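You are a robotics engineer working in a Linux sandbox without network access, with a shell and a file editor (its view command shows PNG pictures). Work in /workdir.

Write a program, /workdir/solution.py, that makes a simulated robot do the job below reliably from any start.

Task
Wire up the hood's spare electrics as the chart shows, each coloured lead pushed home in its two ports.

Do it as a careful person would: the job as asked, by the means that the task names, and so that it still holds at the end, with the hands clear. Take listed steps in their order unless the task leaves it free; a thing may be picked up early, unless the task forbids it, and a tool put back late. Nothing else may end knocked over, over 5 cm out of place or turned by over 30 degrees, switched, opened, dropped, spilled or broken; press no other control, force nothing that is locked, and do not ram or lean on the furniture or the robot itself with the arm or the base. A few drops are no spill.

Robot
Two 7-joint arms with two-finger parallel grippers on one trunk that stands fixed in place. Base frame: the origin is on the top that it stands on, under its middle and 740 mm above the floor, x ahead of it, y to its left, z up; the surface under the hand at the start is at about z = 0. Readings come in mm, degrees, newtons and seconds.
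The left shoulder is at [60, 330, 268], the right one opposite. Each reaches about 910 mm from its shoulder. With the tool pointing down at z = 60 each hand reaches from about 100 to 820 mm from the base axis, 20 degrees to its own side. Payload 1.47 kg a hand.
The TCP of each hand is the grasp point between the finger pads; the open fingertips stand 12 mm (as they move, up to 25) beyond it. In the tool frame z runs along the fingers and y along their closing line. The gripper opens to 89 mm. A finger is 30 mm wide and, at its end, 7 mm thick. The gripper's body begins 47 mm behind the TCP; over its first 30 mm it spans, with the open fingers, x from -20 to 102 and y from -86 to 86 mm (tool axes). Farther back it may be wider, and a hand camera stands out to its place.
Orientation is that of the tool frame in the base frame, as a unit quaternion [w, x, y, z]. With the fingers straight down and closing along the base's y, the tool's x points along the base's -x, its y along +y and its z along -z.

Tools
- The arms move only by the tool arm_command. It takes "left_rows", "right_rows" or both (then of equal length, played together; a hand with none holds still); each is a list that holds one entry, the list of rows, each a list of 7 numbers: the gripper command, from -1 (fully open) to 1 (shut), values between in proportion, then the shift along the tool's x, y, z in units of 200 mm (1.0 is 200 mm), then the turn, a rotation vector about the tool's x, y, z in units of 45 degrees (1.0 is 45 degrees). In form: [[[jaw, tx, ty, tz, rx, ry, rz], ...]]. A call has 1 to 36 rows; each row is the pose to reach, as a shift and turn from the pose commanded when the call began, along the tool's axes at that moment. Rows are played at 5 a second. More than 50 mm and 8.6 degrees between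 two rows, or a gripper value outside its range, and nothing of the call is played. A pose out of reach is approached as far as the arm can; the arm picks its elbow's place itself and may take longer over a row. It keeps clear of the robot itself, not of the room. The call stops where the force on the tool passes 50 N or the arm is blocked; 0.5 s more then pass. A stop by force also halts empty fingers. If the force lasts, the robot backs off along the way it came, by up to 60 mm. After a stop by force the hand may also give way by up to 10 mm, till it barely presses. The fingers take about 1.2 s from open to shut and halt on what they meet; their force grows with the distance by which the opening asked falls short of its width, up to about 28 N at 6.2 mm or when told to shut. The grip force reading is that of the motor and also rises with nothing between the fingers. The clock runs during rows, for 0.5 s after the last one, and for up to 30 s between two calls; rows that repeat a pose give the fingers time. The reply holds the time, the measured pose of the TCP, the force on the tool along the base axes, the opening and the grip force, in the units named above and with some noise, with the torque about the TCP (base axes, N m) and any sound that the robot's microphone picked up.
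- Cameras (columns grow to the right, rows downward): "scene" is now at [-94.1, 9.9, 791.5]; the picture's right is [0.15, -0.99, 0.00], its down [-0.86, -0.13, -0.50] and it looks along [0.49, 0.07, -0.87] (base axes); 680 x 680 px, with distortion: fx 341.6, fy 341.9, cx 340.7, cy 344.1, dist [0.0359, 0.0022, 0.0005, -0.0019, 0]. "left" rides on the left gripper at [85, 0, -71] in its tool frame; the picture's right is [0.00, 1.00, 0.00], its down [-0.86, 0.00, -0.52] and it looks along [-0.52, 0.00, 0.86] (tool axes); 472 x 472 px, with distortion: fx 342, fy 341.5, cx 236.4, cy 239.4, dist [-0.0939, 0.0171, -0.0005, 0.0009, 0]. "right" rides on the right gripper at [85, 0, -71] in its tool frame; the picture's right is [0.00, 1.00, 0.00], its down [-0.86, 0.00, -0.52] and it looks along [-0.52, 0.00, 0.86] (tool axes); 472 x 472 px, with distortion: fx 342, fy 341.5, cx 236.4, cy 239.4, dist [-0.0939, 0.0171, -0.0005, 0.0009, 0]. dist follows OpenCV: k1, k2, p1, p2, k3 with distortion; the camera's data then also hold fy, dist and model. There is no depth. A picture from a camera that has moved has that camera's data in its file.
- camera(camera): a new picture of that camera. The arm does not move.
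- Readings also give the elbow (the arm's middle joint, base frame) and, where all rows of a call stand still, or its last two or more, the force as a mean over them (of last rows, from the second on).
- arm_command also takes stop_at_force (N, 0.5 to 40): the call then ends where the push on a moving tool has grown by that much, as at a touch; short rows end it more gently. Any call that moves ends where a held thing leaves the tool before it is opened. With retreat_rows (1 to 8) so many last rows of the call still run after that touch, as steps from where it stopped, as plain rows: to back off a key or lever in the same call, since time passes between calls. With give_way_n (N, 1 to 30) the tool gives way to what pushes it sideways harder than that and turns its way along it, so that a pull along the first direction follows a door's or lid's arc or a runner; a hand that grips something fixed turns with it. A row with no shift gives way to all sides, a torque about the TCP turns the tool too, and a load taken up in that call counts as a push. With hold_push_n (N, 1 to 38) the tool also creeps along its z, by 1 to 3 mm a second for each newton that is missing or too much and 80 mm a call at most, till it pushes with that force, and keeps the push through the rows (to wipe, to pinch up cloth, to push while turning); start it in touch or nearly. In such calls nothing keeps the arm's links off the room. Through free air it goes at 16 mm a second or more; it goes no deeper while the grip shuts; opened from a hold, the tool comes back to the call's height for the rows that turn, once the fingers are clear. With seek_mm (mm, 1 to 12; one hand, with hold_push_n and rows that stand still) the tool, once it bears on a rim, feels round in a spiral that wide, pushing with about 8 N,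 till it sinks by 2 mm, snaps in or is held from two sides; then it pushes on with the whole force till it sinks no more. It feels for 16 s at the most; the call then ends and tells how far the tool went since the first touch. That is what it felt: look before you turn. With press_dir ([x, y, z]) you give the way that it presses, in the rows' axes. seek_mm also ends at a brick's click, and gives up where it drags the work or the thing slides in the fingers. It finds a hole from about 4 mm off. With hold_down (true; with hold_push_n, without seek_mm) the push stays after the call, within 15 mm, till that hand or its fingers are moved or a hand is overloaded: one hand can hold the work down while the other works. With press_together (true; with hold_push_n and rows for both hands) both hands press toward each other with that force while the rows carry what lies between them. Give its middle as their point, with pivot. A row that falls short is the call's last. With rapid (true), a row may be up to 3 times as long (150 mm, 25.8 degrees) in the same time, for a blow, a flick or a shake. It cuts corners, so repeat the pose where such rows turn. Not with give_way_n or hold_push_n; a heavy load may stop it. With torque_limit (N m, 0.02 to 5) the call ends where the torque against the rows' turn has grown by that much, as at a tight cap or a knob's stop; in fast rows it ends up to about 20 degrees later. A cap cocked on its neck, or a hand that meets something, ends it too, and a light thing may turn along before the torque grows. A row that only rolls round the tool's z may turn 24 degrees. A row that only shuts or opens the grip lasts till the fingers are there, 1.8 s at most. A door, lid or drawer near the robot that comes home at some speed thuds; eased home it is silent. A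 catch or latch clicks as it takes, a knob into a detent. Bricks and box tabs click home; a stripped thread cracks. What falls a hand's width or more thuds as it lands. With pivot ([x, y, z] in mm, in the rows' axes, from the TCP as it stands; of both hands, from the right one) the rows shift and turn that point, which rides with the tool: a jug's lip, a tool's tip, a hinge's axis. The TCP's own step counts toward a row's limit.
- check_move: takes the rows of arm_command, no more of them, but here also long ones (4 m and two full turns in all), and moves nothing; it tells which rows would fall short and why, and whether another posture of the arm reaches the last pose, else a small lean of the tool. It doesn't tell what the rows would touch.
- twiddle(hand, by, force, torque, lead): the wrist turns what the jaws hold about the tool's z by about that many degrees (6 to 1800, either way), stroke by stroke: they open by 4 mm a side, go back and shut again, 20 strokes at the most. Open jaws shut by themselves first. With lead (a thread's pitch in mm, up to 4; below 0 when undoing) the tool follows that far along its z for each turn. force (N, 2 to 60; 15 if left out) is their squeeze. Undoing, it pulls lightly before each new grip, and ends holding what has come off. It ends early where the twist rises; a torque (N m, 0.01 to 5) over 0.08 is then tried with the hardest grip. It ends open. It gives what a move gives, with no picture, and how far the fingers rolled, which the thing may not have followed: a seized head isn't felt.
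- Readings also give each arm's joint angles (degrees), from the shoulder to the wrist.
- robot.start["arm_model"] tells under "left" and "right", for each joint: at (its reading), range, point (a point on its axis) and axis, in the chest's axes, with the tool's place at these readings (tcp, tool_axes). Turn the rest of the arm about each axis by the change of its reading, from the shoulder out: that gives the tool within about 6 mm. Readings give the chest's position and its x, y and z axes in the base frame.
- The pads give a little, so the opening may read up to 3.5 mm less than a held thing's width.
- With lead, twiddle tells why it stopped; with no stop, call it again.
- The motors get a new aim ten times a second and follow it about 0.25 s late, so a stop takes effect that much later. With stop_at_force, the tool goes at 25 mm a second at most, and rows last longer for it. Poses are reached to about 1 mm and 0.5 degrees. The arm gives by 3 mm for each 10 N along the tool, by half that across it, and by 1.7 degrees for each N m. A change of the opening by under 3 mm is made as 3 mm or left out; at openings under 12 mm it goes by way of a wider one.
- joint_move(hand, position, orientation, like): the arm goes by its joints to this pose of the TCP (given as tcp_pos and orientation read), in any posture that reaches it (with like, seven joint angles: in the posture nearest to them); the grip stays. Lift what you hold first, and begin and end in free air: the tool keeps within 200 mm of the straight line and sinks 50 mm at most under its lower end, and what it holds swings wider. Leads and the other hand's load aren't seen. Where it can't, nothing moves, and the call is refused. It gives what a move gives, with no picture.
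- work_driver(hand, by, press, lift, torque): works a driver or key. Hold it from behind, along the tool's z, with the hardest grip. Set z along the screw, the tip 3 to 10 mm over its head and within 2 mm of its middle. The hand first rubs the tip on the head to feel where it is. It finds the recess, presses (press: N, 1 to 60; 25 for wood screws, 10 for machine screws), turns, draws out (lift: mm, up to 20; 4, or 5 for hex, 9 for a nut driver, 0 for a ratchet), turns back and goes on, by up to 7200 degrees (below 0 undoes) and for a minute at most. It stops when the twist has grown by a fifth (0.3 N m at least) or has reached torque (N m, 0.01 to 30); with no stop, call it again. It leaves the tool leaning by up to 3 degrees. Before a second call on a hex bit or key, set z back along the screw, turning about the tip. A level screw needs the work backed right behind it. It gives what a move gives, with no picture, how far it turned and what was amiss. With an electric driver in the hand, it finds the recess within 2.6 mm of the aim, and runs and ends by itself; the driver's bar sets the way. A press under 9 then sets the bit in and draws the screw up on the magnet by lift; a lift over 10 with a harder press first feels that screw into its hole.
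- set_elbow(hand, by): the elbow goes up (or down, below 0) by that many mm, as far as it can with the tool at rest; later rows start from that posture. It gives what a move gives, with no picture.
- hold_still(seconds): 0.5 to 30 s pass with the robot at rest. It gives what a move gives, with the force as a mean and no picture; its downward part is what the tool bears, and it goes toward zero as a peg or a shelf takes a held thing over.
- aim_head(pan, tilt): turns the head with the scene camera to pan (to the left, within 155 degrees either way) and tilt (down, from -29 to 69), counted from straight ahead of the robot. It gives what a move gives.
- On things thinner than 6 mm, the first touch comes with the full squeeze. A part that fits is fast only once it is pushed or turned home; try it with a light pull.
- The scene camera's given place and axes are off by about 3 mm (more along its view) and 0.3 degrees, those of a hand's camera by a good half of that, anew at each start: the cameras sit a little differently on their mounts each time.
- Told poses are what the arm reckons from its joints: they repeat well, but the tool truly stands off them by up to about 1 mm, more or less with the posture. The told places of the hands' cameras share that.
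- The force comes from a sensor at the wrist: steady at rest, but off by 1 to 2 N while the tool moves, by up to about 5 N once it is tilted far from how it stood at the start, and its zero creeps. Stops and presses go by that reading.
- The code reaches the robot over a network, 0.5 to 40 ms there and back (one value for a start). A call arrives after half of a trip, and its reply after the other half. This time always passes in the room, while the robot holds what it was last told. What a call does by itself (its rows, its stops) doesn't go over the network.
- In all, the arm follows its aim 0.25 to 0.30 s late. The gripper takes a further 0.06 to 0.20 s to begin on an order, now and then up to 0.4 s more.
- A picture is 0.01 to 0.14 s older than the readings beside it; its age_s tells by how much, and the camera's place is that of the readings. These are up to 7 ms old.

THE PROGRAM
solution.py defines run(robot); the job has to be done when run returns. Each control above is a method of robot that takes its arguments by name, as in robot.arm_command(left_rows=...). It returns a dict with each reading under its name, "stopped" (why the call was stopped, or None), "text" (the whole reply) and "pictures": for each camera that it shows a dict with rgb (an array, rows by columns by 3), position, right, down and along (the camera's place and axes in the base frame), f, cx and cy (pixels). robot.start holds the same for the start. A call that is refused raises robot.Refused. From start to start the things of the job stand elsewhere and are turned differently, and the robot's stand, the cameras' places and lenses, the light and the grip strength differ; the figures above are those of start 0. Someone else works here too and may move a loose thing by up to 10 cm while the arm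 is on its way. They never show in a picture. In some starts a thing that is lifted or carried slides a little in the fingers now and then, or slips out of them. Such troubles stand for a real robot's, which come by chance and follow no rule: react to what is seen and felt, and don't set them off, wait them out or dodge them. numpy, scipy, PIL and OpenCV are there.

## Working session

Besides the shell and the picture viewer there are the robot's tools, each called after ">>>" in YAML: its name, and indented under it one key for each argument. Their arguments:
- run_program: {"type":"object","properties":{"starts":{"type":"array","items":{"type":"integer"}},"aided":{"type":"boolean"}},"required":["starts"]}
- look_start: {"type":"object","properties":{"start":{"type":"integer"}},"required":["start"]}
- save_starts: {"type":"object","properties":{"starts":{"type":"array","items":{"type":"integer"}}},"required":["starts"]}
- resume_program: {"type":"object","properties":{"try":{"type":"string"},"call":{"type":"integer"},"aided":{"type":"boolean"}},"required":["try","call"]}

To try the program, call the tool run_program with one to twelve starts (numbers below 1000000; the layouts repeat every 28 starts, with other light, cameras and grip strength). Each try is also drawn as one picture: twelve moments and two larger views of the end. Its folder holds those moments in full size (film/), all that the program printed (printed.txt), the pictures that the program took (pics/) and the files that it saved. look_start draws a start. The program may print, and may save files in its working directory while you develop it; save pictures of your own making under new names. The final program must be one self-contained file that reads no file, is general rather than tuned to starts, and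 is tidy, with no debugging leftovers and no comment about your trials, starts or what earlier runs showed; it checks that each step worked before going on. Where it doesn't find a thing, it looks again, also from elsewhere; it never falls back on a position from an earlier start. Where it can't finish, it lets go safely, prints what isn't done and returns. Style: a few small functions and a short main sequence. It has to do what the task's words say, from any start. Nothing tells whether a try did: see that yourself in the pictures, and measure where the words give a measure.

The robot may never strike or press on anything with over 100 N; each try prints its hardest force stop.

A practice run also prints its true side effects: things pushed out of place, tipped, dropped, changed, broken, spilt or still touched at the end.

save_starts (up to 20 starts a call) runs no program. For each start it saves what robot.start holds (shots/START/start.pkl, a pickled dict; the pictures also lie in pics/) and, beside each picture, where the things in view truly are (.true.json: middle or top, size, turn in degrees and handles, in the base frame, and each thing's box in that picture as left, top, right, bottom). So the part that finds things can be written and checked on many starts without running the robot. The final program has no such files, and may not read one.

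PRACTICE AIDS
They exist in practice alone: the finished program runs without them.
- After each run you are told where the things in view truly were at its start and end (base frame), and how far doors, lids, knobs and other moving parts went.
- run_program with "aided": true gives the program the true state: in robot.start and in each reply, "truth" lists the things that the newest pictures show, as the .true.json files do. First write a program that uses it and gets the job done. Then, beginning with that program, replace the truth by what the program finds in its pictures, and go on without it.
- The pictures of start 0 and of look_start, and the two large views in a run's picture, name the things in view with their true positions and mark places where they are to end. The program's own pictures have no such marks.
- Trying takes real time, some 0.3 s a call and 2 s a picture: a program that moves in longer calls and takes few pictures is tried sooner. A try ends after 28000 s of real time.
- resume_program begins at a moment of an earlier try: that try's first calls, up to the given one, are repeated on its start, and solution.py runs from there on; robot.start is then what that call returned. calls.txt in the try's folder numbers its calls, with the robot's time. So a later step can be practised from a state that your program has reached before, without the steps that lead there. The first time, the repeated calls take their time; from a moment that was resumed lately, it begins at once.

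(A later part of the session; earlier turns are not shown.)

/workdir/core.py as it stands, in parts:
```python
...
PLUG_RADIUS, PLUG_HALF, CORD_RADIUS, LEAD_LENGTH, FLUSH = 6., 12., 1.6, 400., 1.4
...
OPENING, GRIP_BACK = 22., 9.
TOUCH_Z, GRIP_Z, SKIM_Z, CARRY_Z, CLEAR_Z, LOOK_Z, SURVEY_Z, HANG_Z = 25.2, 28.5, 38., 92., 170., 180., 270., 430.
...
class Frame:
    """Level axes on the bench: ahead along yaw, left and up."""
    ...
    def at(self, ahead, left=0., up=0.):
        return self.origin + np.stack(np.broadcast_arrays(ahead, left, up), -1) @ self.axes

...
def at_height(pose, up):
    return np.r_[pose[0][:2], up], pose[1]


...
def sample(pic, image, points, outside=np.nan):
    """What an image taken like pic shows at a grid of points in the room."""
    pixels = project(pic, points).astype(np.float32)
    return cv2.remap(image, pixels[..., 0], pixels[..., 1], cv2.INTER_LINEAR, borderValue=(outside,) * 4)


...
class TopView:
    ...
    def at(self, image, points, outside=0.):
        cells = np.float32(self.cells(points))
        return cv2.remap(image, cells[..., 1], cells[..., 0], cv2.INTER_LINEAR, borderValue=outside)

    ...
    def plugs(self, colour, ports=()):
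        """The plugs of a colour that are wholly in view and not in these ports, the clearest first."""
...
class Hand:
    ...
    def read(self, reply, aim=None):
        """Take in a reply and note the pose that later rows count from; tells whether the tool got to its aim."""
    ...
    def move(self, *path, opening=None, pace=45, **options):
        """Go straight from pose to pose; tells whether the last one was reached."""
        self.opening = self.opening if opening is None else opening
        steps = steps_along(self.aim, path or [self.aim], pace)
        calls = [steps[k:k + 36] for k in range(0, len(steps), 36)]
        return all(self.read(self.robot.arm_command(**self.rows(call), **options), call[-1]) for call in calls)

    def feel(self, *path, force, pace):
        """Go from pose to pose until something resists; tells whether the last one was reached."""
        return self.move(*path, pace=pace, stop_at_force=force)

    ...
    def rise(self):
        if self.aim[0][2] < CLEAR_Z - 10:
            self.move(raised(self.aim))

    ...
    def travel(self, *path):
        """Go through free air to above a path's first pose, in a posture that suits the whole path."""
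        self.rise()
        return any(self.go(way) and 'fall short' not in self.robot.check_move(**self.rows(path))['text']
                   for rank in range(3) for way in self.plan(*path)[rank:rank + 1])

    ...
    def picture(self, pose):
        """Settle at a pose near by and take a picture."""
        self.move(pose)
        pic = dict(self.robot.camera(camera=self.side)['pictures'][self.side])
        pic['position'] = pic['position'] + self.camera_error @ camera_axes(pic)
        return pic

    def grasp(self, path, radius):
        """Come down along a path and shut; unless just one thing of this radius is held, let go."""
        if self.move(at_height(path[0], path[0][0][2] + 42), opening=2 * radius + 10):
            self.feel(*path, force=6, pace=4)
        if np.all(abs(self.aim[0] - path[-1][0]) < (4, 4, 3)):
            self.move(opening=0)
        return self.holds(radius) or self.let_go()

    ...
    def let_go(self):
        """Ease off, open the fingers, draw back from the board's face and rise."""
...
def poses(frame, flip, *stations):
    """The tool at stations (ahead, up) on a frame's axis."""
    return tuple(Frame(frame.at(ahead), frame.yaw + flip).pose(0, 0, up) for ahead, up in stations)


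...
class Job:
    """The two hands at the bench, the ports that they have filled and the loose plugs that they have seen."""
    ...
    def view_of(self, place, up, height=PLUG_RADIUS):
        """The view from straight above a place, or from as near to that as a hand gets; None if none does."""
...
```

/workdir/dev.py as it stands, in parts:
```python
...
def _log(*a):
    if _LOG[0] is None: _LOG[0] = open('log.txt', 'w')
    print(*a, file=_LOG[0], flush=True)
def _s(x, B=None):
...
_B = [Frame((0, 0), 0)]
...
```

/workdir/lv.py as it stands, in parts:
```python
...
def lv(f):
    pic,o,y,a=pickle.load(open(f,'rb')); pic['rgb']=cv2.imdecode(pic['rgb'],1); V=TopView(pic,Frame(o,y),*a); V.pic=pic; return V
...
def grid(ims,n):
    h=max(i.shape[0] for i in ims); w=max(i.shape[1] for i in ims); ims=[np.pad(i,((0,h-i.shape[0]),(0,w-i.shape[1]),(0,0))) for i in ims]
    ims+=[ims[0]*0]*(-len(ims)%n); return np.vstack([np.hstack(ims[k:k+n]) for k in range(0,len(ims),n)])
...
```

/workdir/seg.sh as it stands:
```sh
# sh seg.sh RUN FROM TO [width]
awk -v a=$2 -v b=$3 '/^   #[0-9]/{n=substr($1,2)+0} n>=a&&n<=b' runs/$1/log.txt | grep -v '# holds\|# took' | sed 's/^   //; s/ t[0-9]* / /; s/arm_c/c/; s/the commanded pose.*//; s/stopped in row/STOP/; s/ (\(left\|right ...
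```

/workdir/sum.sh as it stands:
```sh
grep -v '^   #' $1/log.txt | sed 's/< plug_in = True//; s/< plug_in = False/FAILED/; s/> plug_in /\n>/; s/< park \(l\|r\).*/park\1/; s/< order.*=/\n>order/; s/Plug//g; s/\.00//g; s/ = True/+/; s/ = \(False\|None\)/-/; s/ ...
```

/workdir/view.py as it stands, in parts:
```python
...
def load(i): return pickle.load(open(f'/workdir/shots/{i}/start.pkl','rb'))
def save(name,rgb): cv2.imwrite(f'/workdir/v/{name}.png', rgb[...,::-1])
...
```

View /workdir/v/a.png

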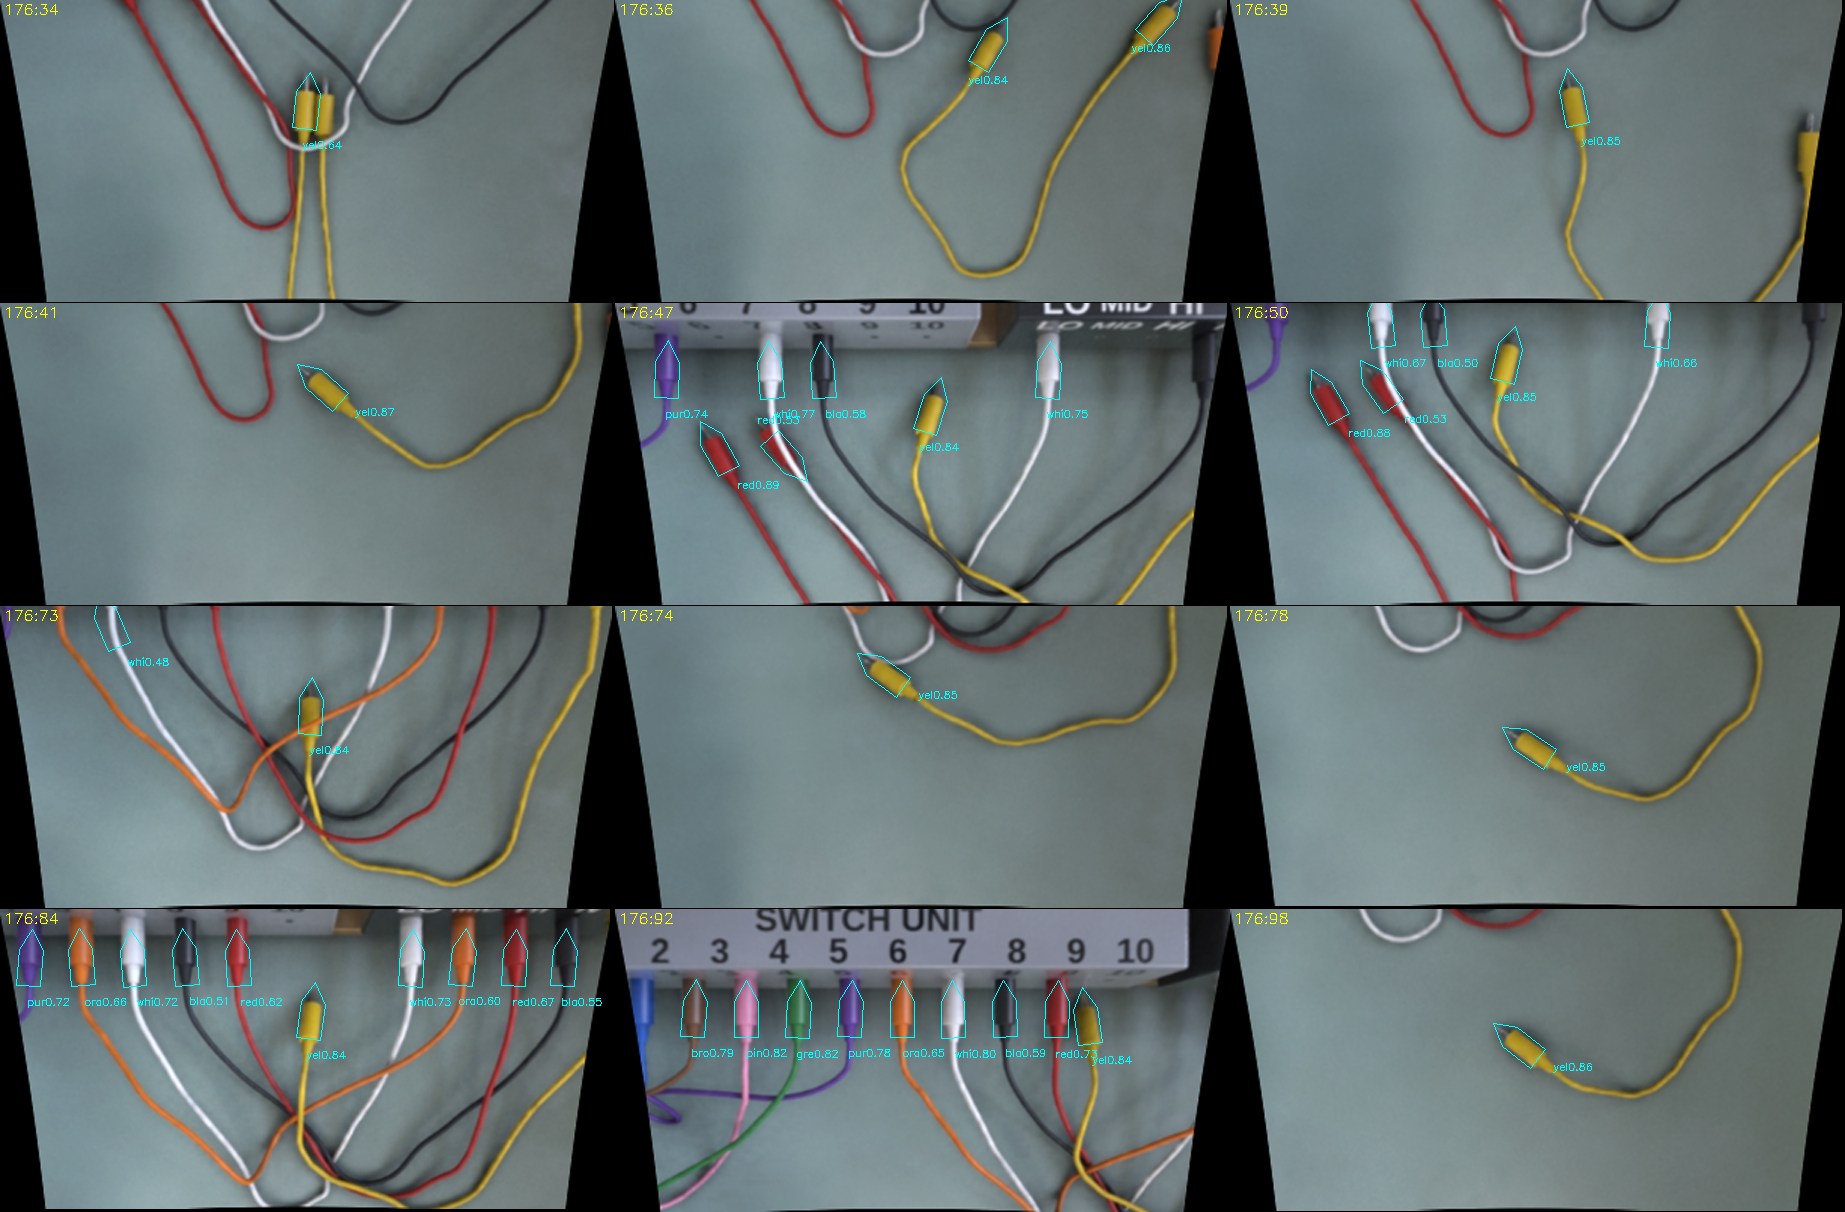

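```bash
cd /workdir; cat > t19.py <<'E'
import re,glob,collections,sys
import numpy as np
rows=[]
for f in sorted(glob.glob('runs/019_start*/log.txt')+glob.glob('runs/02*_start*/log.txt')):
    L=open(f).read().split('\n'); hoisted=set(); col=None
    for i,l in enumerate(L):
        if l.startswith('> plug_in'): col=l.split()[-1]
        if re.match('LAY|DRAW',l): hoisted.add(col)
        m=re.match(r'   # pushed grip_z ([\d.]+) dz (\S+) calls (\d+)',l)
        if m:
            n=int(m[3]); first=L[i-n:i]
            back='\n'.join(L[max(0,i-n-8):i])
            ported='pop' in back
            res=re.match(r'push(-?\d+)([-+])',L[i+1])
            rows.append((f.split('/')[1][-3:],col,col in hoisted,ported,float(m[1]),float(m[2]),n,res[2]))
T=collections.defaultdict(list)
for r in rows:
    if not r[3]: T[r[2],round(r[4]*2)/2].append('fail' if r[7]=='-' else 'direct' if r[6]<3 else 'seek')
for k in sorted(T): print(k,dict(collections.Counter(T[k])))
print([(r[0],r[1][:3],int(r[2]),r[4],r[5]) for r in rows if r[7]=='-'])
print('seek dz',[(int(r[2]),r[5]) for r in rows if r[7]=='+' and r[6]>2])
E
python t19.py
```

```text
(False, 27.5) {'direct': 3, 'seek': 1}
(False, 28.0) {'direct': 98, 'seek': 30}
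(False, 28.5) {'direct': 153, 'seek': 51}
(False, 29.0) {'direct': 27, 'seek': 10}
(True, 25.0) {'fail': 1}
(True, 26.0) {'fail': 3}
(True, 26.5) {'fail': 2}
(True, 27.0) {'fail': 6}
(True, 27.5) {'seek': 2, 'direct': 2, 'fail': 3}
(True, 28.0) {'direct': 22, 'fail': 9, 'seek': 10}
(True, 28.5) {'direct': 41, 'fail': 17, 'seek': 21}
(True, 29.0) {'direct': 6, 'fail': 4, 'seek': 3}
[('148', 'red', 1, 28.3, 11.9), ('152', 'gre', 1, 28.2, -0.2), ('154', 'red', 1, 27.9, 12.3), ('154', 'red', 1, 28.1, 11.7), ('154', 'red', 1, 28.8, 12.4), ('154', 'red', 1, 29.0, 12.3), ('161', 'blu', 1, 28.4, -1.1), ('161', 'bro', 1, 28.4, 5.0), ('161', 'ora', 1, 28.2, 12.8), ('176', 'bro', 1, 29.0, 9.9), ('176', 'yel', 1, 29.0, 12.4), ('176', 'yel', 1, 28.5, 12.9), ('176', 'yel', 1, 26.7, 8.9), ('176', 'yel', 1, 27.1, 2.7), ('176', 'yel', 1, 28.6, 13.0), ('176', 'yel', 1, 28.1, 11.5), ('176', 'yel', 1, 28.4, 12.9), ('176', 'yel', 1, 28.1, 12.3), ('176', 'yel', 1, 25.8, 5.4), ('176', 'yel', 1, 28.6, 12.8), ('176', 'yel', 1, 28.6, 7.9), ('176', 'yel', 1, 27.3, 12.2), ('176', 'yel', 1, 26.1, 13.9), ('176', 'yel', 1, 27.6, 3.9), ('176', 'yel', 1, 27.2, 15.2), ('176', 'yel', 1, 26.9, 3.5), ('176', 'yel', 1, 28.1, 12.5), ('176', 'yel', 1, 28.4, 12.5), ('176', 'yel', 1, 26.1, 11.4), ('176', 'yel', 1, 26.8, 13.6), ('176', 'yel', 1, 26.7, 12.7), ('176', 'yel', 1, 27.4, 15.3), ('176', 'yel', 1, 27.1, 16.3), ('179', 'blu', 1, 28.6, 11.6), ('179', 'blu', 1, 28.4, 13.3), ('179', 'blu', 1, 28.4, 9.2), ('179', 'blu', 1, 28.1, 12.1), ('179', 'blu', 1, 27.1, 10.5), ('179', 'blu', 1, 28.5, 9.8), ('179', 'blu', 1, 28.5, 12.1), ('180', 'bla', 1, 28.4, -0.6), ('183', 'bla', 1, 28.1, 7.3), ('184', 'pin', 1, 28.5, -1.7), ('184', 'pur', 1, 28.3, 0.8), ('188', 'blu', 1, 26.5, -2.4), ('195', 'pur', 1, 24.9, -4.8)]
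seek dz [(0, -0.4), (0, 1.8), (1, -0.2), (0, 1.0), (0, 0.7), (0, 4.8), (0, 2.1), (0, 1.0), (0, 1.7), (0, 2.7), (1, 1.0), (1, -0.8), (0, -0.7), (0, -1.9), (0, 0.3), (0, 2.2), (1, 1.6), (0, -0.3), (0, 1.7), (0, 1.4), (1, 0.5), (0, 0.4), (0, 1.3), (0, 3.5), (0, 1.5), (0, 1.4), (1, -0.7), (1, 0.2), (0, 1.8), (1, 1.5), (0, -1.1), (0, 0.0), (0, -1.3), (0, -0.4), (0, -0.2), (1, -0.8), (1, -0.1), (0, -0.5), (0, 0.1), (1, -1.0), (1, 2.5), (0, 1.2), (0, 0.7), (1, 1.6), (0, 1.9), (1, 0.8), (0, 0.3), (1, 0.9), (0, -1.0), (0, 1.6), (1, 0.3), (1, 0.5), (0, -0.2), (0, 1.0), (0, 1.5), (0, 1.7), (0, 1.1), (0, 0.7), (0, 1.1), (0, 1.2), (0, 0.7), (0, 1.5), (0, 2.1), (0, 0.7), (0, 1.4), (0, 0.9), (0, 1.1), (1, 1.2), (0, 3.3), (0, 0.9), (0, 1.4), (1, 1.3), (0, 0.8), (0, -1.6), (1, 2.0), (1, -1.2), (1, -0.8), (1, -2.3), (0, 1.6), (1, 1.4), (1, -1.5), (1, 0.3), (1, 0.1), (0, 1.3), (1, 2.6), (0, -1.8), (0, 1.1), (1, 0.6), (0, -0.1), (0, 0.7), (1, 0.6), (0, 0.8), (0, 2.1), (0, 1.4), (1, 1.3), (0, -1.5), (1, 0.4), (0, -2.7), (0, 0.6), (0, 0.8), (0, -0.7), (1, -0.1), (1, 0.5), (0, 0.2), (1, 1.5), (0, 1.1), (0, 1.6), (0, 0.4), (0, 0.7), (1, -0.4), (0, -0.6), (0, -0.1), (1, -1.5), (0, -1.9), (1, 0.9), (1, -0.9), (1, 0.5), (0, 1.3), (0, 0.2), (0, 0.3), (0, 0.2), (0, -0.9), (0, -2.9), (1, -0.3), (0, -0.6), (1, -1.4), (0, -2.4), (0, 1.8), (0, 1.9), (0, 0.8), (1, 1.2), (1, 0.9), (1, 1.0), (0, 1.5), (1, -6.2), (1, 0.1), (1, -2.4), (0, 1.0), (0, 2.9), (0, 1.5), (1, 0.9)]
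```

```bash
cd /workdir; python - <<'E'
from lv import *
ims=[]
for n in (36,39,41,42,47,50,74,78,84,98,31,33):
    V=lv(f'runs/020_start176/view{n:03d}.pkl')
    c='yellow' if n>33 else 'white' if n==31 else 'black'
    p=V.plugs(c,[-45,-295,-325])[0]
    F=Frame(*p[:2]); a,l=np.mgrid[36:-70:-.25,24:-24:-.25]
    im=sample(V.pic,V.pic['rgb'],F.at(a,l,6),0).copy()
    for x in (26,12,-12,-24): cv2.line(im,(40,int((36-x)*4)),(60,int((36-x)*4)),(0,255,255))
    cv2.line(im,(96,0),(96,25),(0,255,255)); cv2.putText(im,str(n),(3,14),0,.5,(255,255,0)); ims.append(im)
save('a',grid(ims,6))
E
```

```text
(no output)
```

View /workdir/v/a.png

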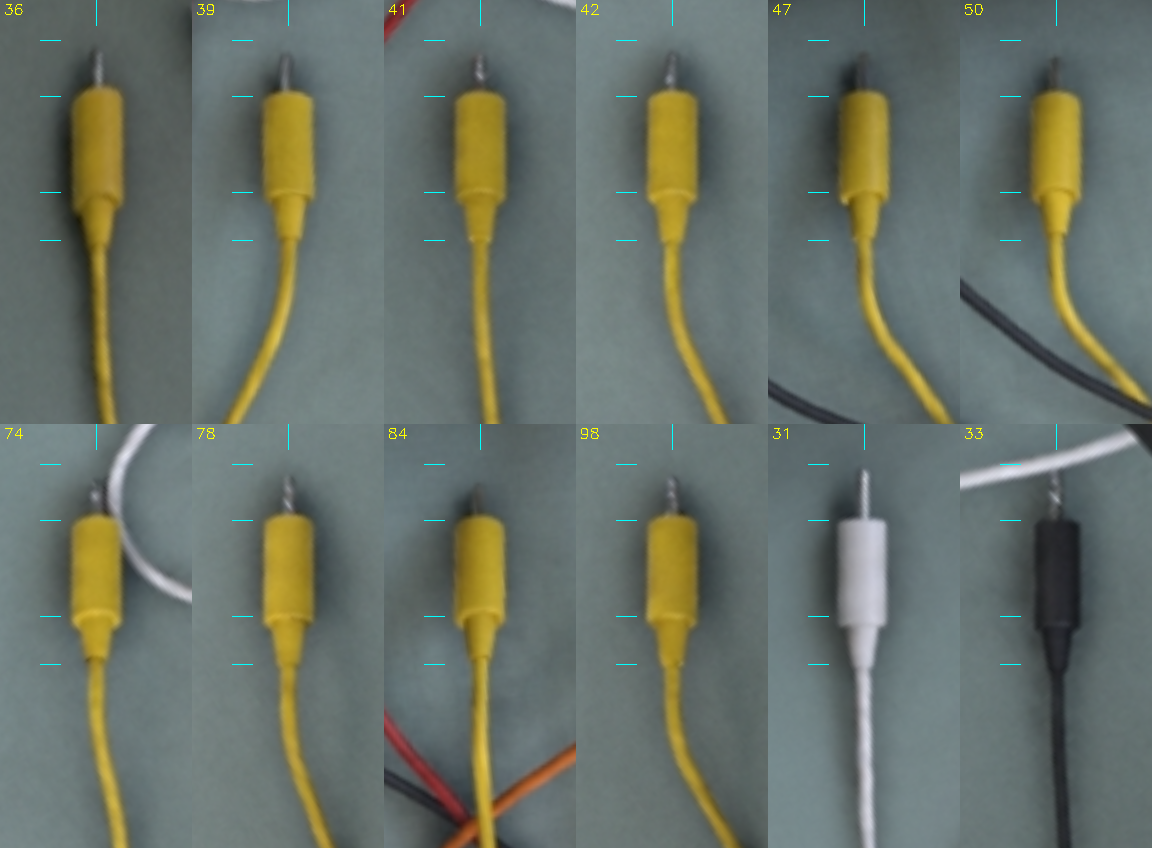

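```bash
cd /workdir
sh sum.sh runs/020_start179 1100 | grep 'push-\?[0-9]*-' | cut -c1-1100; for s in 180 183 184 188 195; do sh sum.sh runs/020_start$s 420 | grep 'push-\?[0-9]*-(' | sed "s/^/$s /"; done; python lv.py raw 182:17,20,21,25,26,29,39,44,60
```

```text
> blue v4 ((-33,128 y-97)) DRAW#64 lgrasp+ pop push330+ ->((-220,90 y0 s1)) v5 ((-212,95 y-62)) lgrasp+ push135-(seek#101) v6 ((-221,106 y-50)) B9+0:25 lgrasp+ push135-(seek#126) v7 ((-232,118 y-50)) B9+0:23 lgrasp+ push135-(seek#151) v8 ((-241,128 y-52)) B9+0:21 lgrasp+ push135-(seek#176) v9 ((-252,142 y-57)) B9+0:21 lgrasp+ push135-(seek#201) v10 ((-260,153 y-60)) B9+0:20 lgrasp+ push135-(seek#226) v11 ((-268,165 y-63)) B9+0:21 lgrasp+ push135-(seek#251) FAILED 
> white v24 ((-65,-84 y-0) (-66,-120 y-2 s0.83)) rgrasp+ push-45+ 
> white v25 ((-62,-123 y-22)) rgrasp+ push-205+ 
> orange v26 ((-49,-370 y26) (-65,-338 y26 s0.83)) rgrasp+ push-235+s 
> orange v27 ((-43,-368 y-26)) rgrasp+ push-15+ 
> yellow v28 ((-130,-195 y-7) (-125,-159 y-7 s0.72)) rgrasp+ push-325+ 
> yellow v29 ((-125,-159 y-5 s0.72)) DRAW#556 rgrasp+ pop push-325+ ->((-220,-120 y0 s1)) v30 ((-202,-142 y84)) B9+24:21 rgrasp+ push-135+ 
> black v31 ((-165,-286 y-15) (-154,-250 y-17 s0.73)) B9+24:25 rgrasp+ push-295+ 
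> black v32 ((-155,-250 y-15 s0.72)) DRAW#617 rgrasp+ pop push-295+ ->((-220,-90 y0 s1)) v33 ((-202,-111 y83)) B9+24:41 rgrasp+ push-75+ 
> red v34 ((-57,38 y4) (-54,74 y2 s0.75)) LAY40#659 rgrasp+ v35 C44+0:2->(F(-220,60 y0) F(-220,-120 y0) 460) v36 ((-197,-119 y-38)) B9+24:25 rgrasp+ push-105+s 
> red v37 ((-219,77 y81)) rgrasp+ push-265+ 
180 > black v30 ((-103,-263 y-9 s0.78) (-111,-298 y-9 s0.70)) LAY40#418 rgrasp+ v31 C54+0:3->(F(-220,-30 y40) F(-250,120 y40) 460) v32 ((-226,-6 y75)) rgrasp+ push-75-(seek#456) rgrasp+ press-75+SNAP 
183 > black NOTFOUND OWNPORT -2.25 inf inf inf -1.25 DRAW#430 rgrasp+ pop push-295+ ->((-220,-30 y0 s1)) v32 ((-216,-67 y105)) rgrasp+ push-75-(seek#465) rgrasp-#472 rgrasp-#480 press-75- v39 ((-24,-57 y39)) DRAW#519 rgrasp+ pop push-295+ ->((-220,30 y0 s1)) v40 ((-180,0 y79)) rgrasp+ push-75+ 
184 > pink NOTFOUND OWNPORT inf inf inf -0.5 -0.5 DRAW#209 lgrasp+ pop push205+ ->((-220,30 y0 s1)) v25 ((-104,261 y15 s0.79)) DRAW#254 lgrasp+ pop push205+ ->((-250,60 y0 s1)) v30 ((-112,194 y-1)) DRAW#294 rgrasp+ pop push75+ ->((-250,180 y0 s1)) v35 ((-134,205 y25)) B9+24:32 lgrasp+ push205-(seek#347) v36 ((-170,186 y28)) B9+0:20 lgrasp+ push205+s 
184 > purple v37 ((-66,277 y-10) (-60,312 y-11 s0.76)) LAY40#381 lgrasp+ v38 C54+0:1->(F(-220,180 y0) F(-220,0 y0) 460) v39 ((-168,-17 y-51)) B9+0:17 rgrasp+ push15-(seek#419) rgrasp+ press15+ v40 ((-207,159 y-26)) lgrasp+ push235+ 
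188 > blue v10 ((-43,64 y-42 s0.76)) DRAW#180 lgrasp+ pop push330-(seek#197) ->((-220,150 y0 s1)) v11 ((-177,117 y-51 s0.77) (-210,124 y-108 s0.74)) LAY55#208 rgrasp+ v12 C74+0:1->(F(-220,90 y0) F(-220,240 y0) 460) v13 ((-204,135 y57)) B9+24:22 rgrasp+ push135+ v14 ((-159,221 y24)) lgrasp+ push330+s 
195 > purple v10 ((-104,237 y80 s0.77) (-92,248 y-122 s0.60)) LAY40#187 v11 none LAY40#191 v12 none B9+0:62 lgrasp-#201 v13 ((-108,237 y85 s0.79)) LAY55#212 v14 none LAY115#216 lgrasp+ v15 C154+0:85->(F(-220,180 y0) F(-220,0 y0) 460) v18 ((-158,40 y-12) (-119,83 y-19 s0.88)) lgrasp+ push15-(seek#262) lgrasp+ press15+ v19 ((-176,44 y-19) (-121,92 y48 s0.81)) B9+0:20 lgrasp+ push15+(seek#296) 
```

View /workdir/v/a.png

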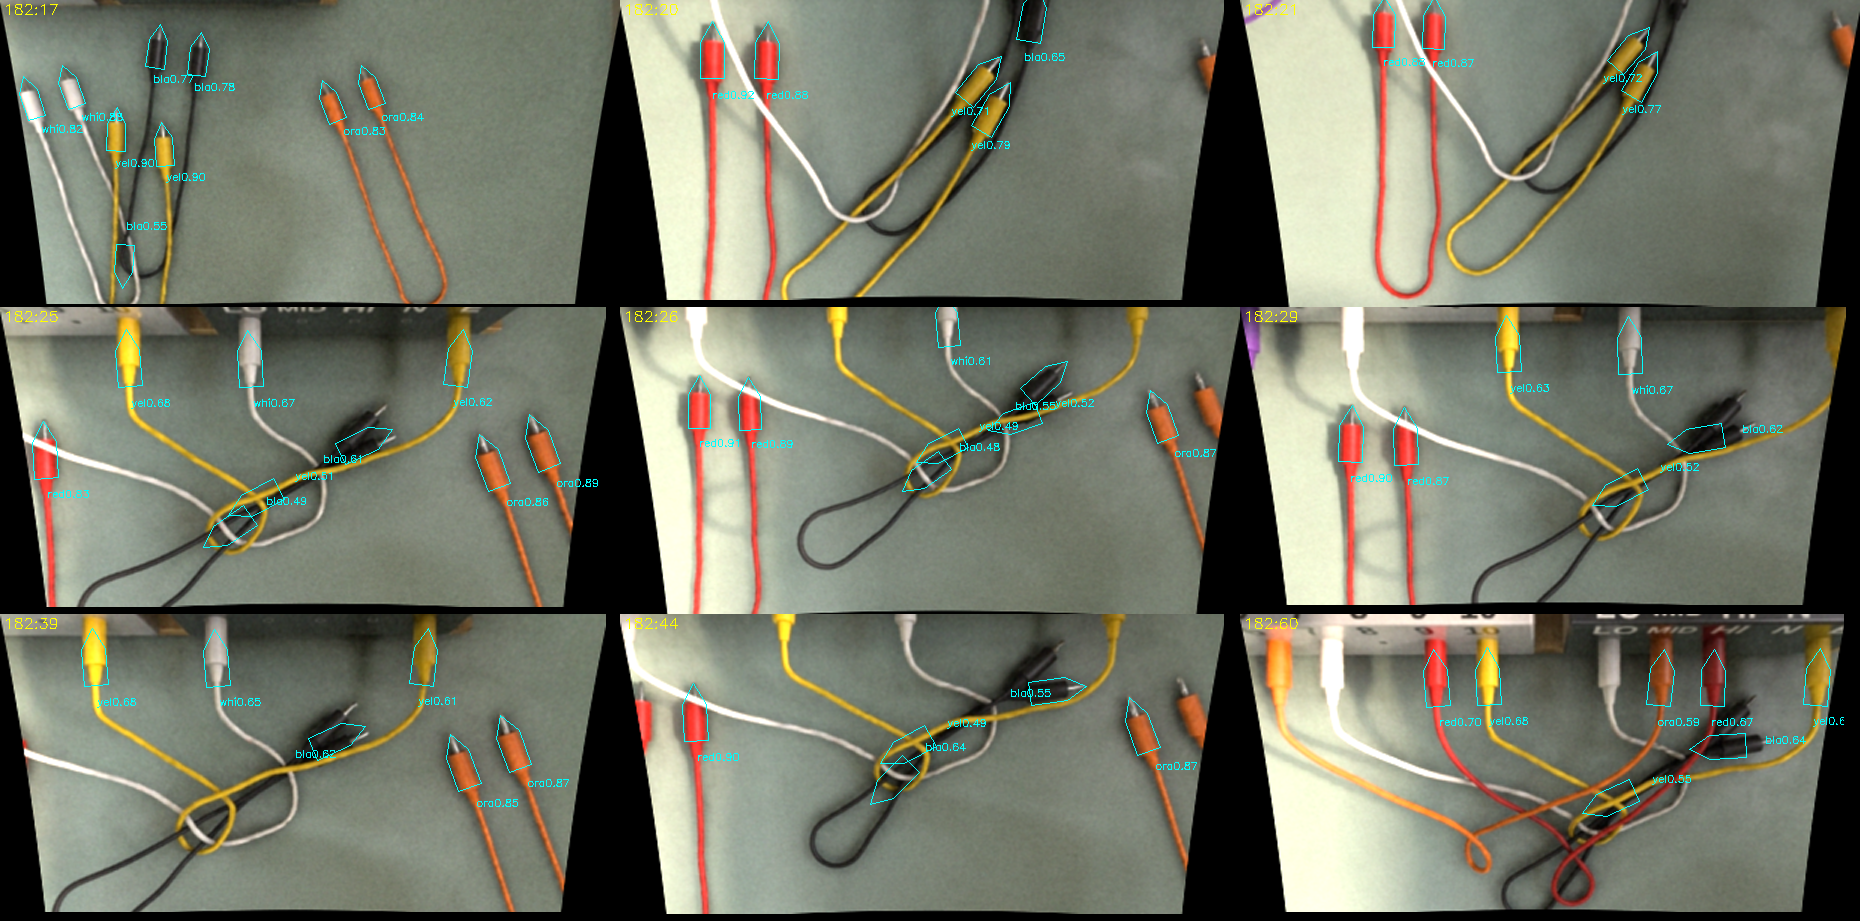

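```bash
cd /workdir; sh seg.sh 020_start182 403 408 150; sh seg.sh 020_start179 80 96 130; head -8 runs/020_start179/log.txt | cut -c1-80 | grep -v '#'; grep '^ports' runs/020_start179/log.txt; sed -n 82,88p runs/020_start179/calls.txt | cut -c1-100; cat build.sh; head -30 exp.py
```

```text
#403 R joint [-141.9,-145.6,169.4] y-65 w21.6 F[0,1,0] j[-35,0,158,-1,57,-95] el-283 
#405 R c3 [-142.0,-145.9,80.0] y-65 w12.9 F[0,1,0] j[-22,-1,166,-1,36,-95] el-261 
#406 R c15 [-142.3,-145.7,26.2] y-65 w12.9 F[0,1,0] j[-8,-1,168,-1,21,-95] el-237 
#407 R c1 [-142.3,-145.7,26.2] y-65 w0.0 F[0,1,0] j[-8,-1,168,-1,21,-95] el-237 
#408 R c1 [-142.3,-145.7,26.2] y-65 w0.0 F[0,1,0] j[-8,-1,168,-1,21,-95] el-237 
#80 L c1 [-18.5,330.4,62.5] y-0 w21.6 F[0,0,0] j[40,60,114,136,-54,39] el435 
#81 L c2 [-29.3,330.1,62.4] y-0 w21.6 F[0,0,0] j[39,60,117,137,-52,40] el434 
#82 L c3 [-29.6,330.2,107.2] y-0 w21.6 F[0,0,1] j[35,65,115,142,-57,35] el432 
#83 L c2 [-29.9,329.9,169.8] y-0 w21.6 F[0,0,0] j[31,72,110,148,-65,30] el426 
->(Plug(-220,90 y0 s1.00))
#84 L joint [-178.4,89.2,179.9] y-0 w21.6 F[0,0,0] j[24,59,111,171,-67,54] el299 
#86 L c1 [-177.7,89.5,179.6] y-0 w21.6 F[0,0,0] j[24,59,111,171,-67,53] el300 
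find v5 (Plug(-212,95 y-62 s0.89))
#88 L joint [-215.9,102.7,170.0] y-62 w21.6 F[0,0,0] j[12,102,129,165,-54,5] el321 
#90 L c3 [-216.1,102.4,80.3] y-62 w21.6 F[0,0,0] j[21,74,136,150,-42,21] el299 
#91 L c15 [-215.9,102.4,28.9] y-62 w21.6 F[0,0,0] j[25,61,139,140,-35,31] el275 
#92 L c1 [-216.0,102.3,28.8] y-62 w12.0 F[0,0,0] j[25,61,139,140,-35,31] el275 
lgrasp+
#93 L c7 [-215.8,102.2,28.6] y-62 w12.0 F[0,0,1] j[25,61,139,140,-35,32] el275 STOP 5: F; 
#94 L c8 [-224.2,115.6,91.8] y-62 w12.0 F[0,0,0] j[17,81,138,155,-42,16] el308 
#95 L c25 [-40.9,134.4,64.3] y-0 w12.0 F[0,0,0] j[36,45,108,147,-50,57] el302 
#96 L c9 [-31.4,134.7,63.9] y-0 w12.0 F[-2,0,0] j[38,45,105,146,-52,56] el302 STOP 9: F; 
board [465.5   6.9   0. ] 0.06
< park right = None
ports [464.5   9.4   0. ] 0.05 1.0
ports [464.7   9.3   0. ] 0.05 0.83
82 170.4 s arm_command
83 171.4 s arm_command
84 173.1 s joint_move
85 173.1 s check_move
86 173.8 s arm_command
87 173.8 s camera
88 176.9 s joint_move
cat /workdir/core.py /workdir/dev.py > /workdir/solution.py

def lean_pose(board, port, gap, roll, up=0):
    lean = Rotation.from_rotvec(roll * board.axes[0], degrees=True)
    return board.at(-gap - 21, port, PORT_Z + up) + lean.apply(UP * 22.5), lean * board.pose(0, 0, 0)[1]
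def _run(robot):
    job = Job(robot)
    for hand in job.hands:
        job.call(hand); hand.move(opening=14)
        for roll in (0, 10, 18, 26):
            path = [lean_pose(job.board, 360, 34, roll, 56), lean_pose(job.board, 360, 26, roll), lean_pose(job.board, 360, -2, roll), lean_pose(job.board, 360, -10, roll)]
            top = raised(path[0]); top = (top[0] - 70 * job.board.axes[1], top[1])
            for q in hand.arm.postures(top):
                al = hand.arm.follow(q, steps_along(top, path, 45))
                if not al: _log('X', hand.side, roll, np.degrees(q).round(), 'no reach'); continue
                st = hand.arm.strain(al, job.board)
                if abs(np.degrees(al)[:, 3]).max() > 172 or abs(np.degrees(al)[:, 6]).max() > 170 or st > 1.2: continue
                ok = hand.go(hand.way_to(q))
                t = robot.check_move(**hand.rows(path))['text'] if ok else 'not there'
                _log('X', hand.side, roll, np.degrees(al[-1]).round(), 'strain %.2f' % st, t[:400])
```

>>> save_starts:
  starts: [179,176,182]

```text
shots/179: start.pkl, pics/000_scene.true.json, pics/000_right.true.json, pics/000_left.true.json
shots/176: start.pkl, pics/000_scene.true.json, pics/000_right.true.json, pics/000_left.true.json
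shots/182: start.pkl, pics/000_scene.true.json, pics/000_right.true.json, pics/000_left.true.json
```

```bash
cd /workdir; cat > exp.py <<'E'

def setup(robot, n, origin, yaw, side):
    real = robot.start
    robot.start = _pickle.load(open('/workdir/shots/%d/start.pkl' % n, 'rb'))
    globals()['find_board'] = lambda r: Frame(origin, yaw)
    _B[0] = Frame(origin, yaw)
    job = Job(robot)
    job.chart = dict(blue=[330,135],brown=[360,105],pink=[205,75],green=[300,45],purple=[235,15],orange=[-15,-235],white=[-45,-205],black=[-75,-295],red=[-105,-265],yellow=[-135,-325])
    r = robot.hold_still(seconds=.5)
    for h in job.hands: h.read(r)
    job.busy = job.hands[side]
    return job
_K = [0]
def side_view(job, plug, name):
    hand = job.busy
    for turn in (90, -90):
        pose = Frame(plug.middle, plug.yaw + turn).pose(-75, 0, 75, 25)
        if hand.travel(pose):
            pic = hand.picture(pose)
            z, a = np.mgrid[45:-10:-.2, -80:40:.2]
            cv2.imwrite('side_%s.png' % name, sample(pic, pic['rgb'], Frame(*plug[:2]).at(a, 0, z), 0)[..., ::-1]); hand.rise()
            return
def held(hand, name):
    cv2.imwrite('held_%s.png' % name, hand.picture(hand.aim)['rgb'][..., ::-1])
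def see(job, place):
    view = job.view_of(place, LOOK_Z)
    plug = view.plugs('blue', [330])[0]; _log('X plug', _s(plug)); return plug
def _run(robot):
    job = setup(robot, 179, (464.5, 9.4), .05, 0); hand = job.busy
    plug = see(job, job.board.at(-212, 95)); side_view(job, plug, '0')
    # press with shut fingers
    F = Frame(*plug[:2])
    hand.travel(*poses(F, 0, (-9, 30)))
    hand.move(*poses(F, 0, (-9, 60)), opening=0)
    hand.feel(*poses(F, 0, (-9, 30)), force=10, pace=3)
    hand.move(*poses(F, 0, (-9, 60)), pace=8); hand.move(opening=OPENING); hand.rise()
    plug = see(job, plug.middle); side_view(job, plug, '1')
    # high grip, hard press
    F = Frame(*plug[:2])
    hand.travel(*poses(F, 0, (-9, 30)))
    if hand.grasp(poses(F, 0, (-9, 38), (-9, 32.5)), PLUG_RADIUS):
        held(hand, '0')
        for force in (13, 25, 36):
            hand.feel(at_height(hand.aim, 12), force=force, pace=1.5); _log('X force', force, hand.pose[0][2]); hand.move(hand.pose); held(hand, str(force))
        hand.let_go()
    plug = see(job, plug.middle); side_view(job, plug, '2')
E
cat core.py dev.py exp.py > solution.py
```

```text
(no output)
```

>>> resume_program:
  try: "020_start179"
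  call: 86

```text
start 179: the program ran to its end; ended at 264 s after 68 calls; force stops 0; side effects: none; picture: runs/022_start179/film.png
truly, at the start (base frame, mm): green lead middle [263.0, 349.0, 2.0]; green plug middle [360.0, 407.0, 6.0], turned 112.0 degrees; green plug middle [374.0, 374.0, 6.0], turned 112.0 degrees; purple lead middle [209.0, 212.0, 4.0]; purple plug middle [284.0, 299.0, 6.0], turned 134.0 degrees; purple plug middle [304.0, 271.0, 6.0], turned 127.0 degrees; brown lead middle [265.0, 228.0, 3.0]; brown plug middle [379.0, 245.0, 6.0], turned 88.0 degrees; brown plug middle [374.0, 207.0, 6.0], turned 94.0 degrees; pink lead middle [212.0, 107.0, 2.0]; pink plug middle [319.0, 143.0, 6.0], turned 99.0 degrees; pink plug middle [325.0, 107.0, 6.0], turned 99.0 degrees; blue lead middle [346.0, 94.0, 9.0]; blue plug middle [419.0, 155.0, 6.0], turned 77.0 degrees; blue plug middle [411.0, 120.0, 6.0], turned 77.0 degrees; red lead middle [293.0, 62.0, 2.0]
truly, at the end (base frame, mm): green lead middle [263.0, 349.0, 2.0]; green plug middle [360.0, 407.0, 6.0], turned 112.0 degrees; green plug middle [374.0, 374.0, 6.0], turned 112.0 degrees; purple lead middle [209.0, 212.0, 4.0]; purple plug middle [284.0, 300.0, 6.0], turned 134.0 degrees; purple plug middle [304.0, 271.0, 6.0], turned 127.0 degrees; brown lead middle [265.0, 227.0, 3.0]; brown plug middle [379.0, 244.0, 6.0], turned 88.0 degrees; brown plug middle [374.0, 206.0, 6.0], turned 94.0 degrees; pink lead middle [215.0, 112.0, 2.0]; pink plug middle [313.0, 167.0, 6.0], turned 114.0 degrees; pink plug middle [320.0, 147.0, 6.0], turned 119.0 degrees; blue lead middle [308.0, 236.0, 25.0]; blue plug middle [454.0, 340.0, 42.0], turned 90.0 degrees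; blue plug middle [256.0, 102.0, 9.0], turned -140.0 degrees; red lead middle [293.0, 63.0, 2.0]
```

```bash
cd /workdir; D=runs/022_start179; grep -v 'joint\| c[0-9] .* w2[12]' $D/log.txt | sed 's/^   //; s/ t[0-9]* / /; s/j\[.*el[-0-9]*//; s/the commanded.*//' | cut -c1-120; python - <<'E'
from lv import *
D='runs/022_start179'
ims=[cv2.imread(f)[...,::-1] for f in sorted(glob.glob(D+'/side_*.png'))]
h=[cv2.resize(cv2.imread(D+'/held_%s.png'%n)[...,::-1][200:420,150:330],None,fx=2.5,fy=2.5,interpolation=cv2.INTER_CUBIC) for n in ('0','13','25','36') if glob.glob(D+'/held_%s.png'%n)]
save('a',grid([grid(ims,3)]+([grid(h,4)] if h else []),1))
E
```

```text
#4 L arm_c1 [-149.3, 94.7, 180.6] y-0 w21.6 F[0, 0, 0]  
X plug Plug(-213,95 y-60 s0.89)
#10 L arm_c3 [-276.5, 56.6, 75.5] y31 w21.6 F[0, 0, 0]  
#12 L arm_c3 [-276.9, 56.2, 169.9] y30 w21.6 F[0, 0, 0]  
#17 L arm_c3 [-216.6, 101.9, 60.6] y-60 w0.0 F[0, 0, 0]  
#18 L arm_c11 [-216.1, 101.5, 37.6] y-59 w0.0 F[0, 0, 4]  stopped in row 11 (left hand): the force on the tool changed b
STOP10#18
#19 L arm_c3 [-218.3, 103.3, 58.9] y-60 w0.0 F[0, 0, 0]  
#20 L arm_c1 [-218.4, 103.3, 58.8] y-60 w22.1 F[0, 0, 0]  
#21 L arm_c3 [-218.5, 103.8, 169.4] y-60 w22.1 F[0, 0, 0]  
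#24 L arm_c1 [-150.4, 94.1, 179.9] y-0 w22.1 F[0, 0, 0]  
X plug Plug(-211,92 y-50 s0.88)
#30 L arm_c3 [-267.3, 43.4, 75.2] y40 w22.1 F[0, 0, 1]  
#32 L arm_c3 [-267.3, 44.4, 169.8] y40 w22.1 F[0, 0, 0]  
#37 L arm_c3 [-215.8, 99.6, 79.7] y-50 w22.1 F[0, 0, 0]  
#38 L arm_c13 [-216.0, 99.3, 32.8] y-50 w22.1 F[0, 0, 0]  
#39 L arm_c1 [-215.9, 99.5, 32.9] y-50 w12.0 F[0, 0, 0]  
lgrasp+
#40 L arm_c1 [-215.9, 99.5, 32.9] y-50 w12.0 F[0, 0, 0]  
#42 L arm_c14 [-215.8, 99.7, 32.3] y-50 w12.0 F[0, 0, 1]  stopped in row 4 (left hand): the force on the tool changed by
X force 13 32.3
#43 L arm_c1 [-215.8, 99.7, 32.3] y-50 w12.0 F[0, 0, 1]  
#44 L arm_c1 [-215.8, 99.7, 32.3] y-50 w12.0 F[0, 0, 1]  
#46 L arm_c14 [-215.8, 99.3, 30.0] y-50 w12.0 F[0, 0, 1]  stopped in row 8 (left hand): the force on the tool changed by
X force 25 30.0
#47 L arm_c1 [-216.1, 99.2, 30.2] y-50 w12.0 F[0, 0, 1]  
#48 L arm_c1 [-215.9, 99.2, 30.2] y-50 w12.0 F[0, 0, 1]  
#50 L arm_c13 [-215.0, 98.6, 28.2] y-50 w11.5 F[0, 0, 5]  stopped in row 12 (left hand): the force on the tool changed b
X force 36 28.2
#51 L arm_c1 [-215.0, 98.6, 28.2] y-50 w11.5 F[0, 0, 5]  
#52 L arm_c1 [-215.0, 98.6, 28.2] y-50 w11.5 F[0, 0, 5]  
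#54 L arm_c1 [-215.0, 98.6, 28.2] y-50 w11.5 F[0, 0, 5]  
#55 L arm_c1 [-215.0, 98.6, 28.7] y-50 w21.6 F[0, 0, 0]  
#56 L arm_c4 [-215.8, 99.0, 106.0] y-50 w21.6 F[0, 0, 0]  
#57 L arm_c2 [-216.1, 99.0, 168.6] y-50 w21.6 F[0, 0, 0]  
#60 L arm_c1 [-148.6, 92.3, 180.4] y0 w21.6 F[0, 0, 0]  
X plug Plug(-209,93 y-48 s0.88)
#66 L arm_c3 [-264.6, 43.0, 74.5] y42 w21.6 F[0, 0, 0]  
#68 L arm_c3 [-263.7, 42.5, 170.6] y42 w21.6 F[0, -1, 1]  
real 287 s
```

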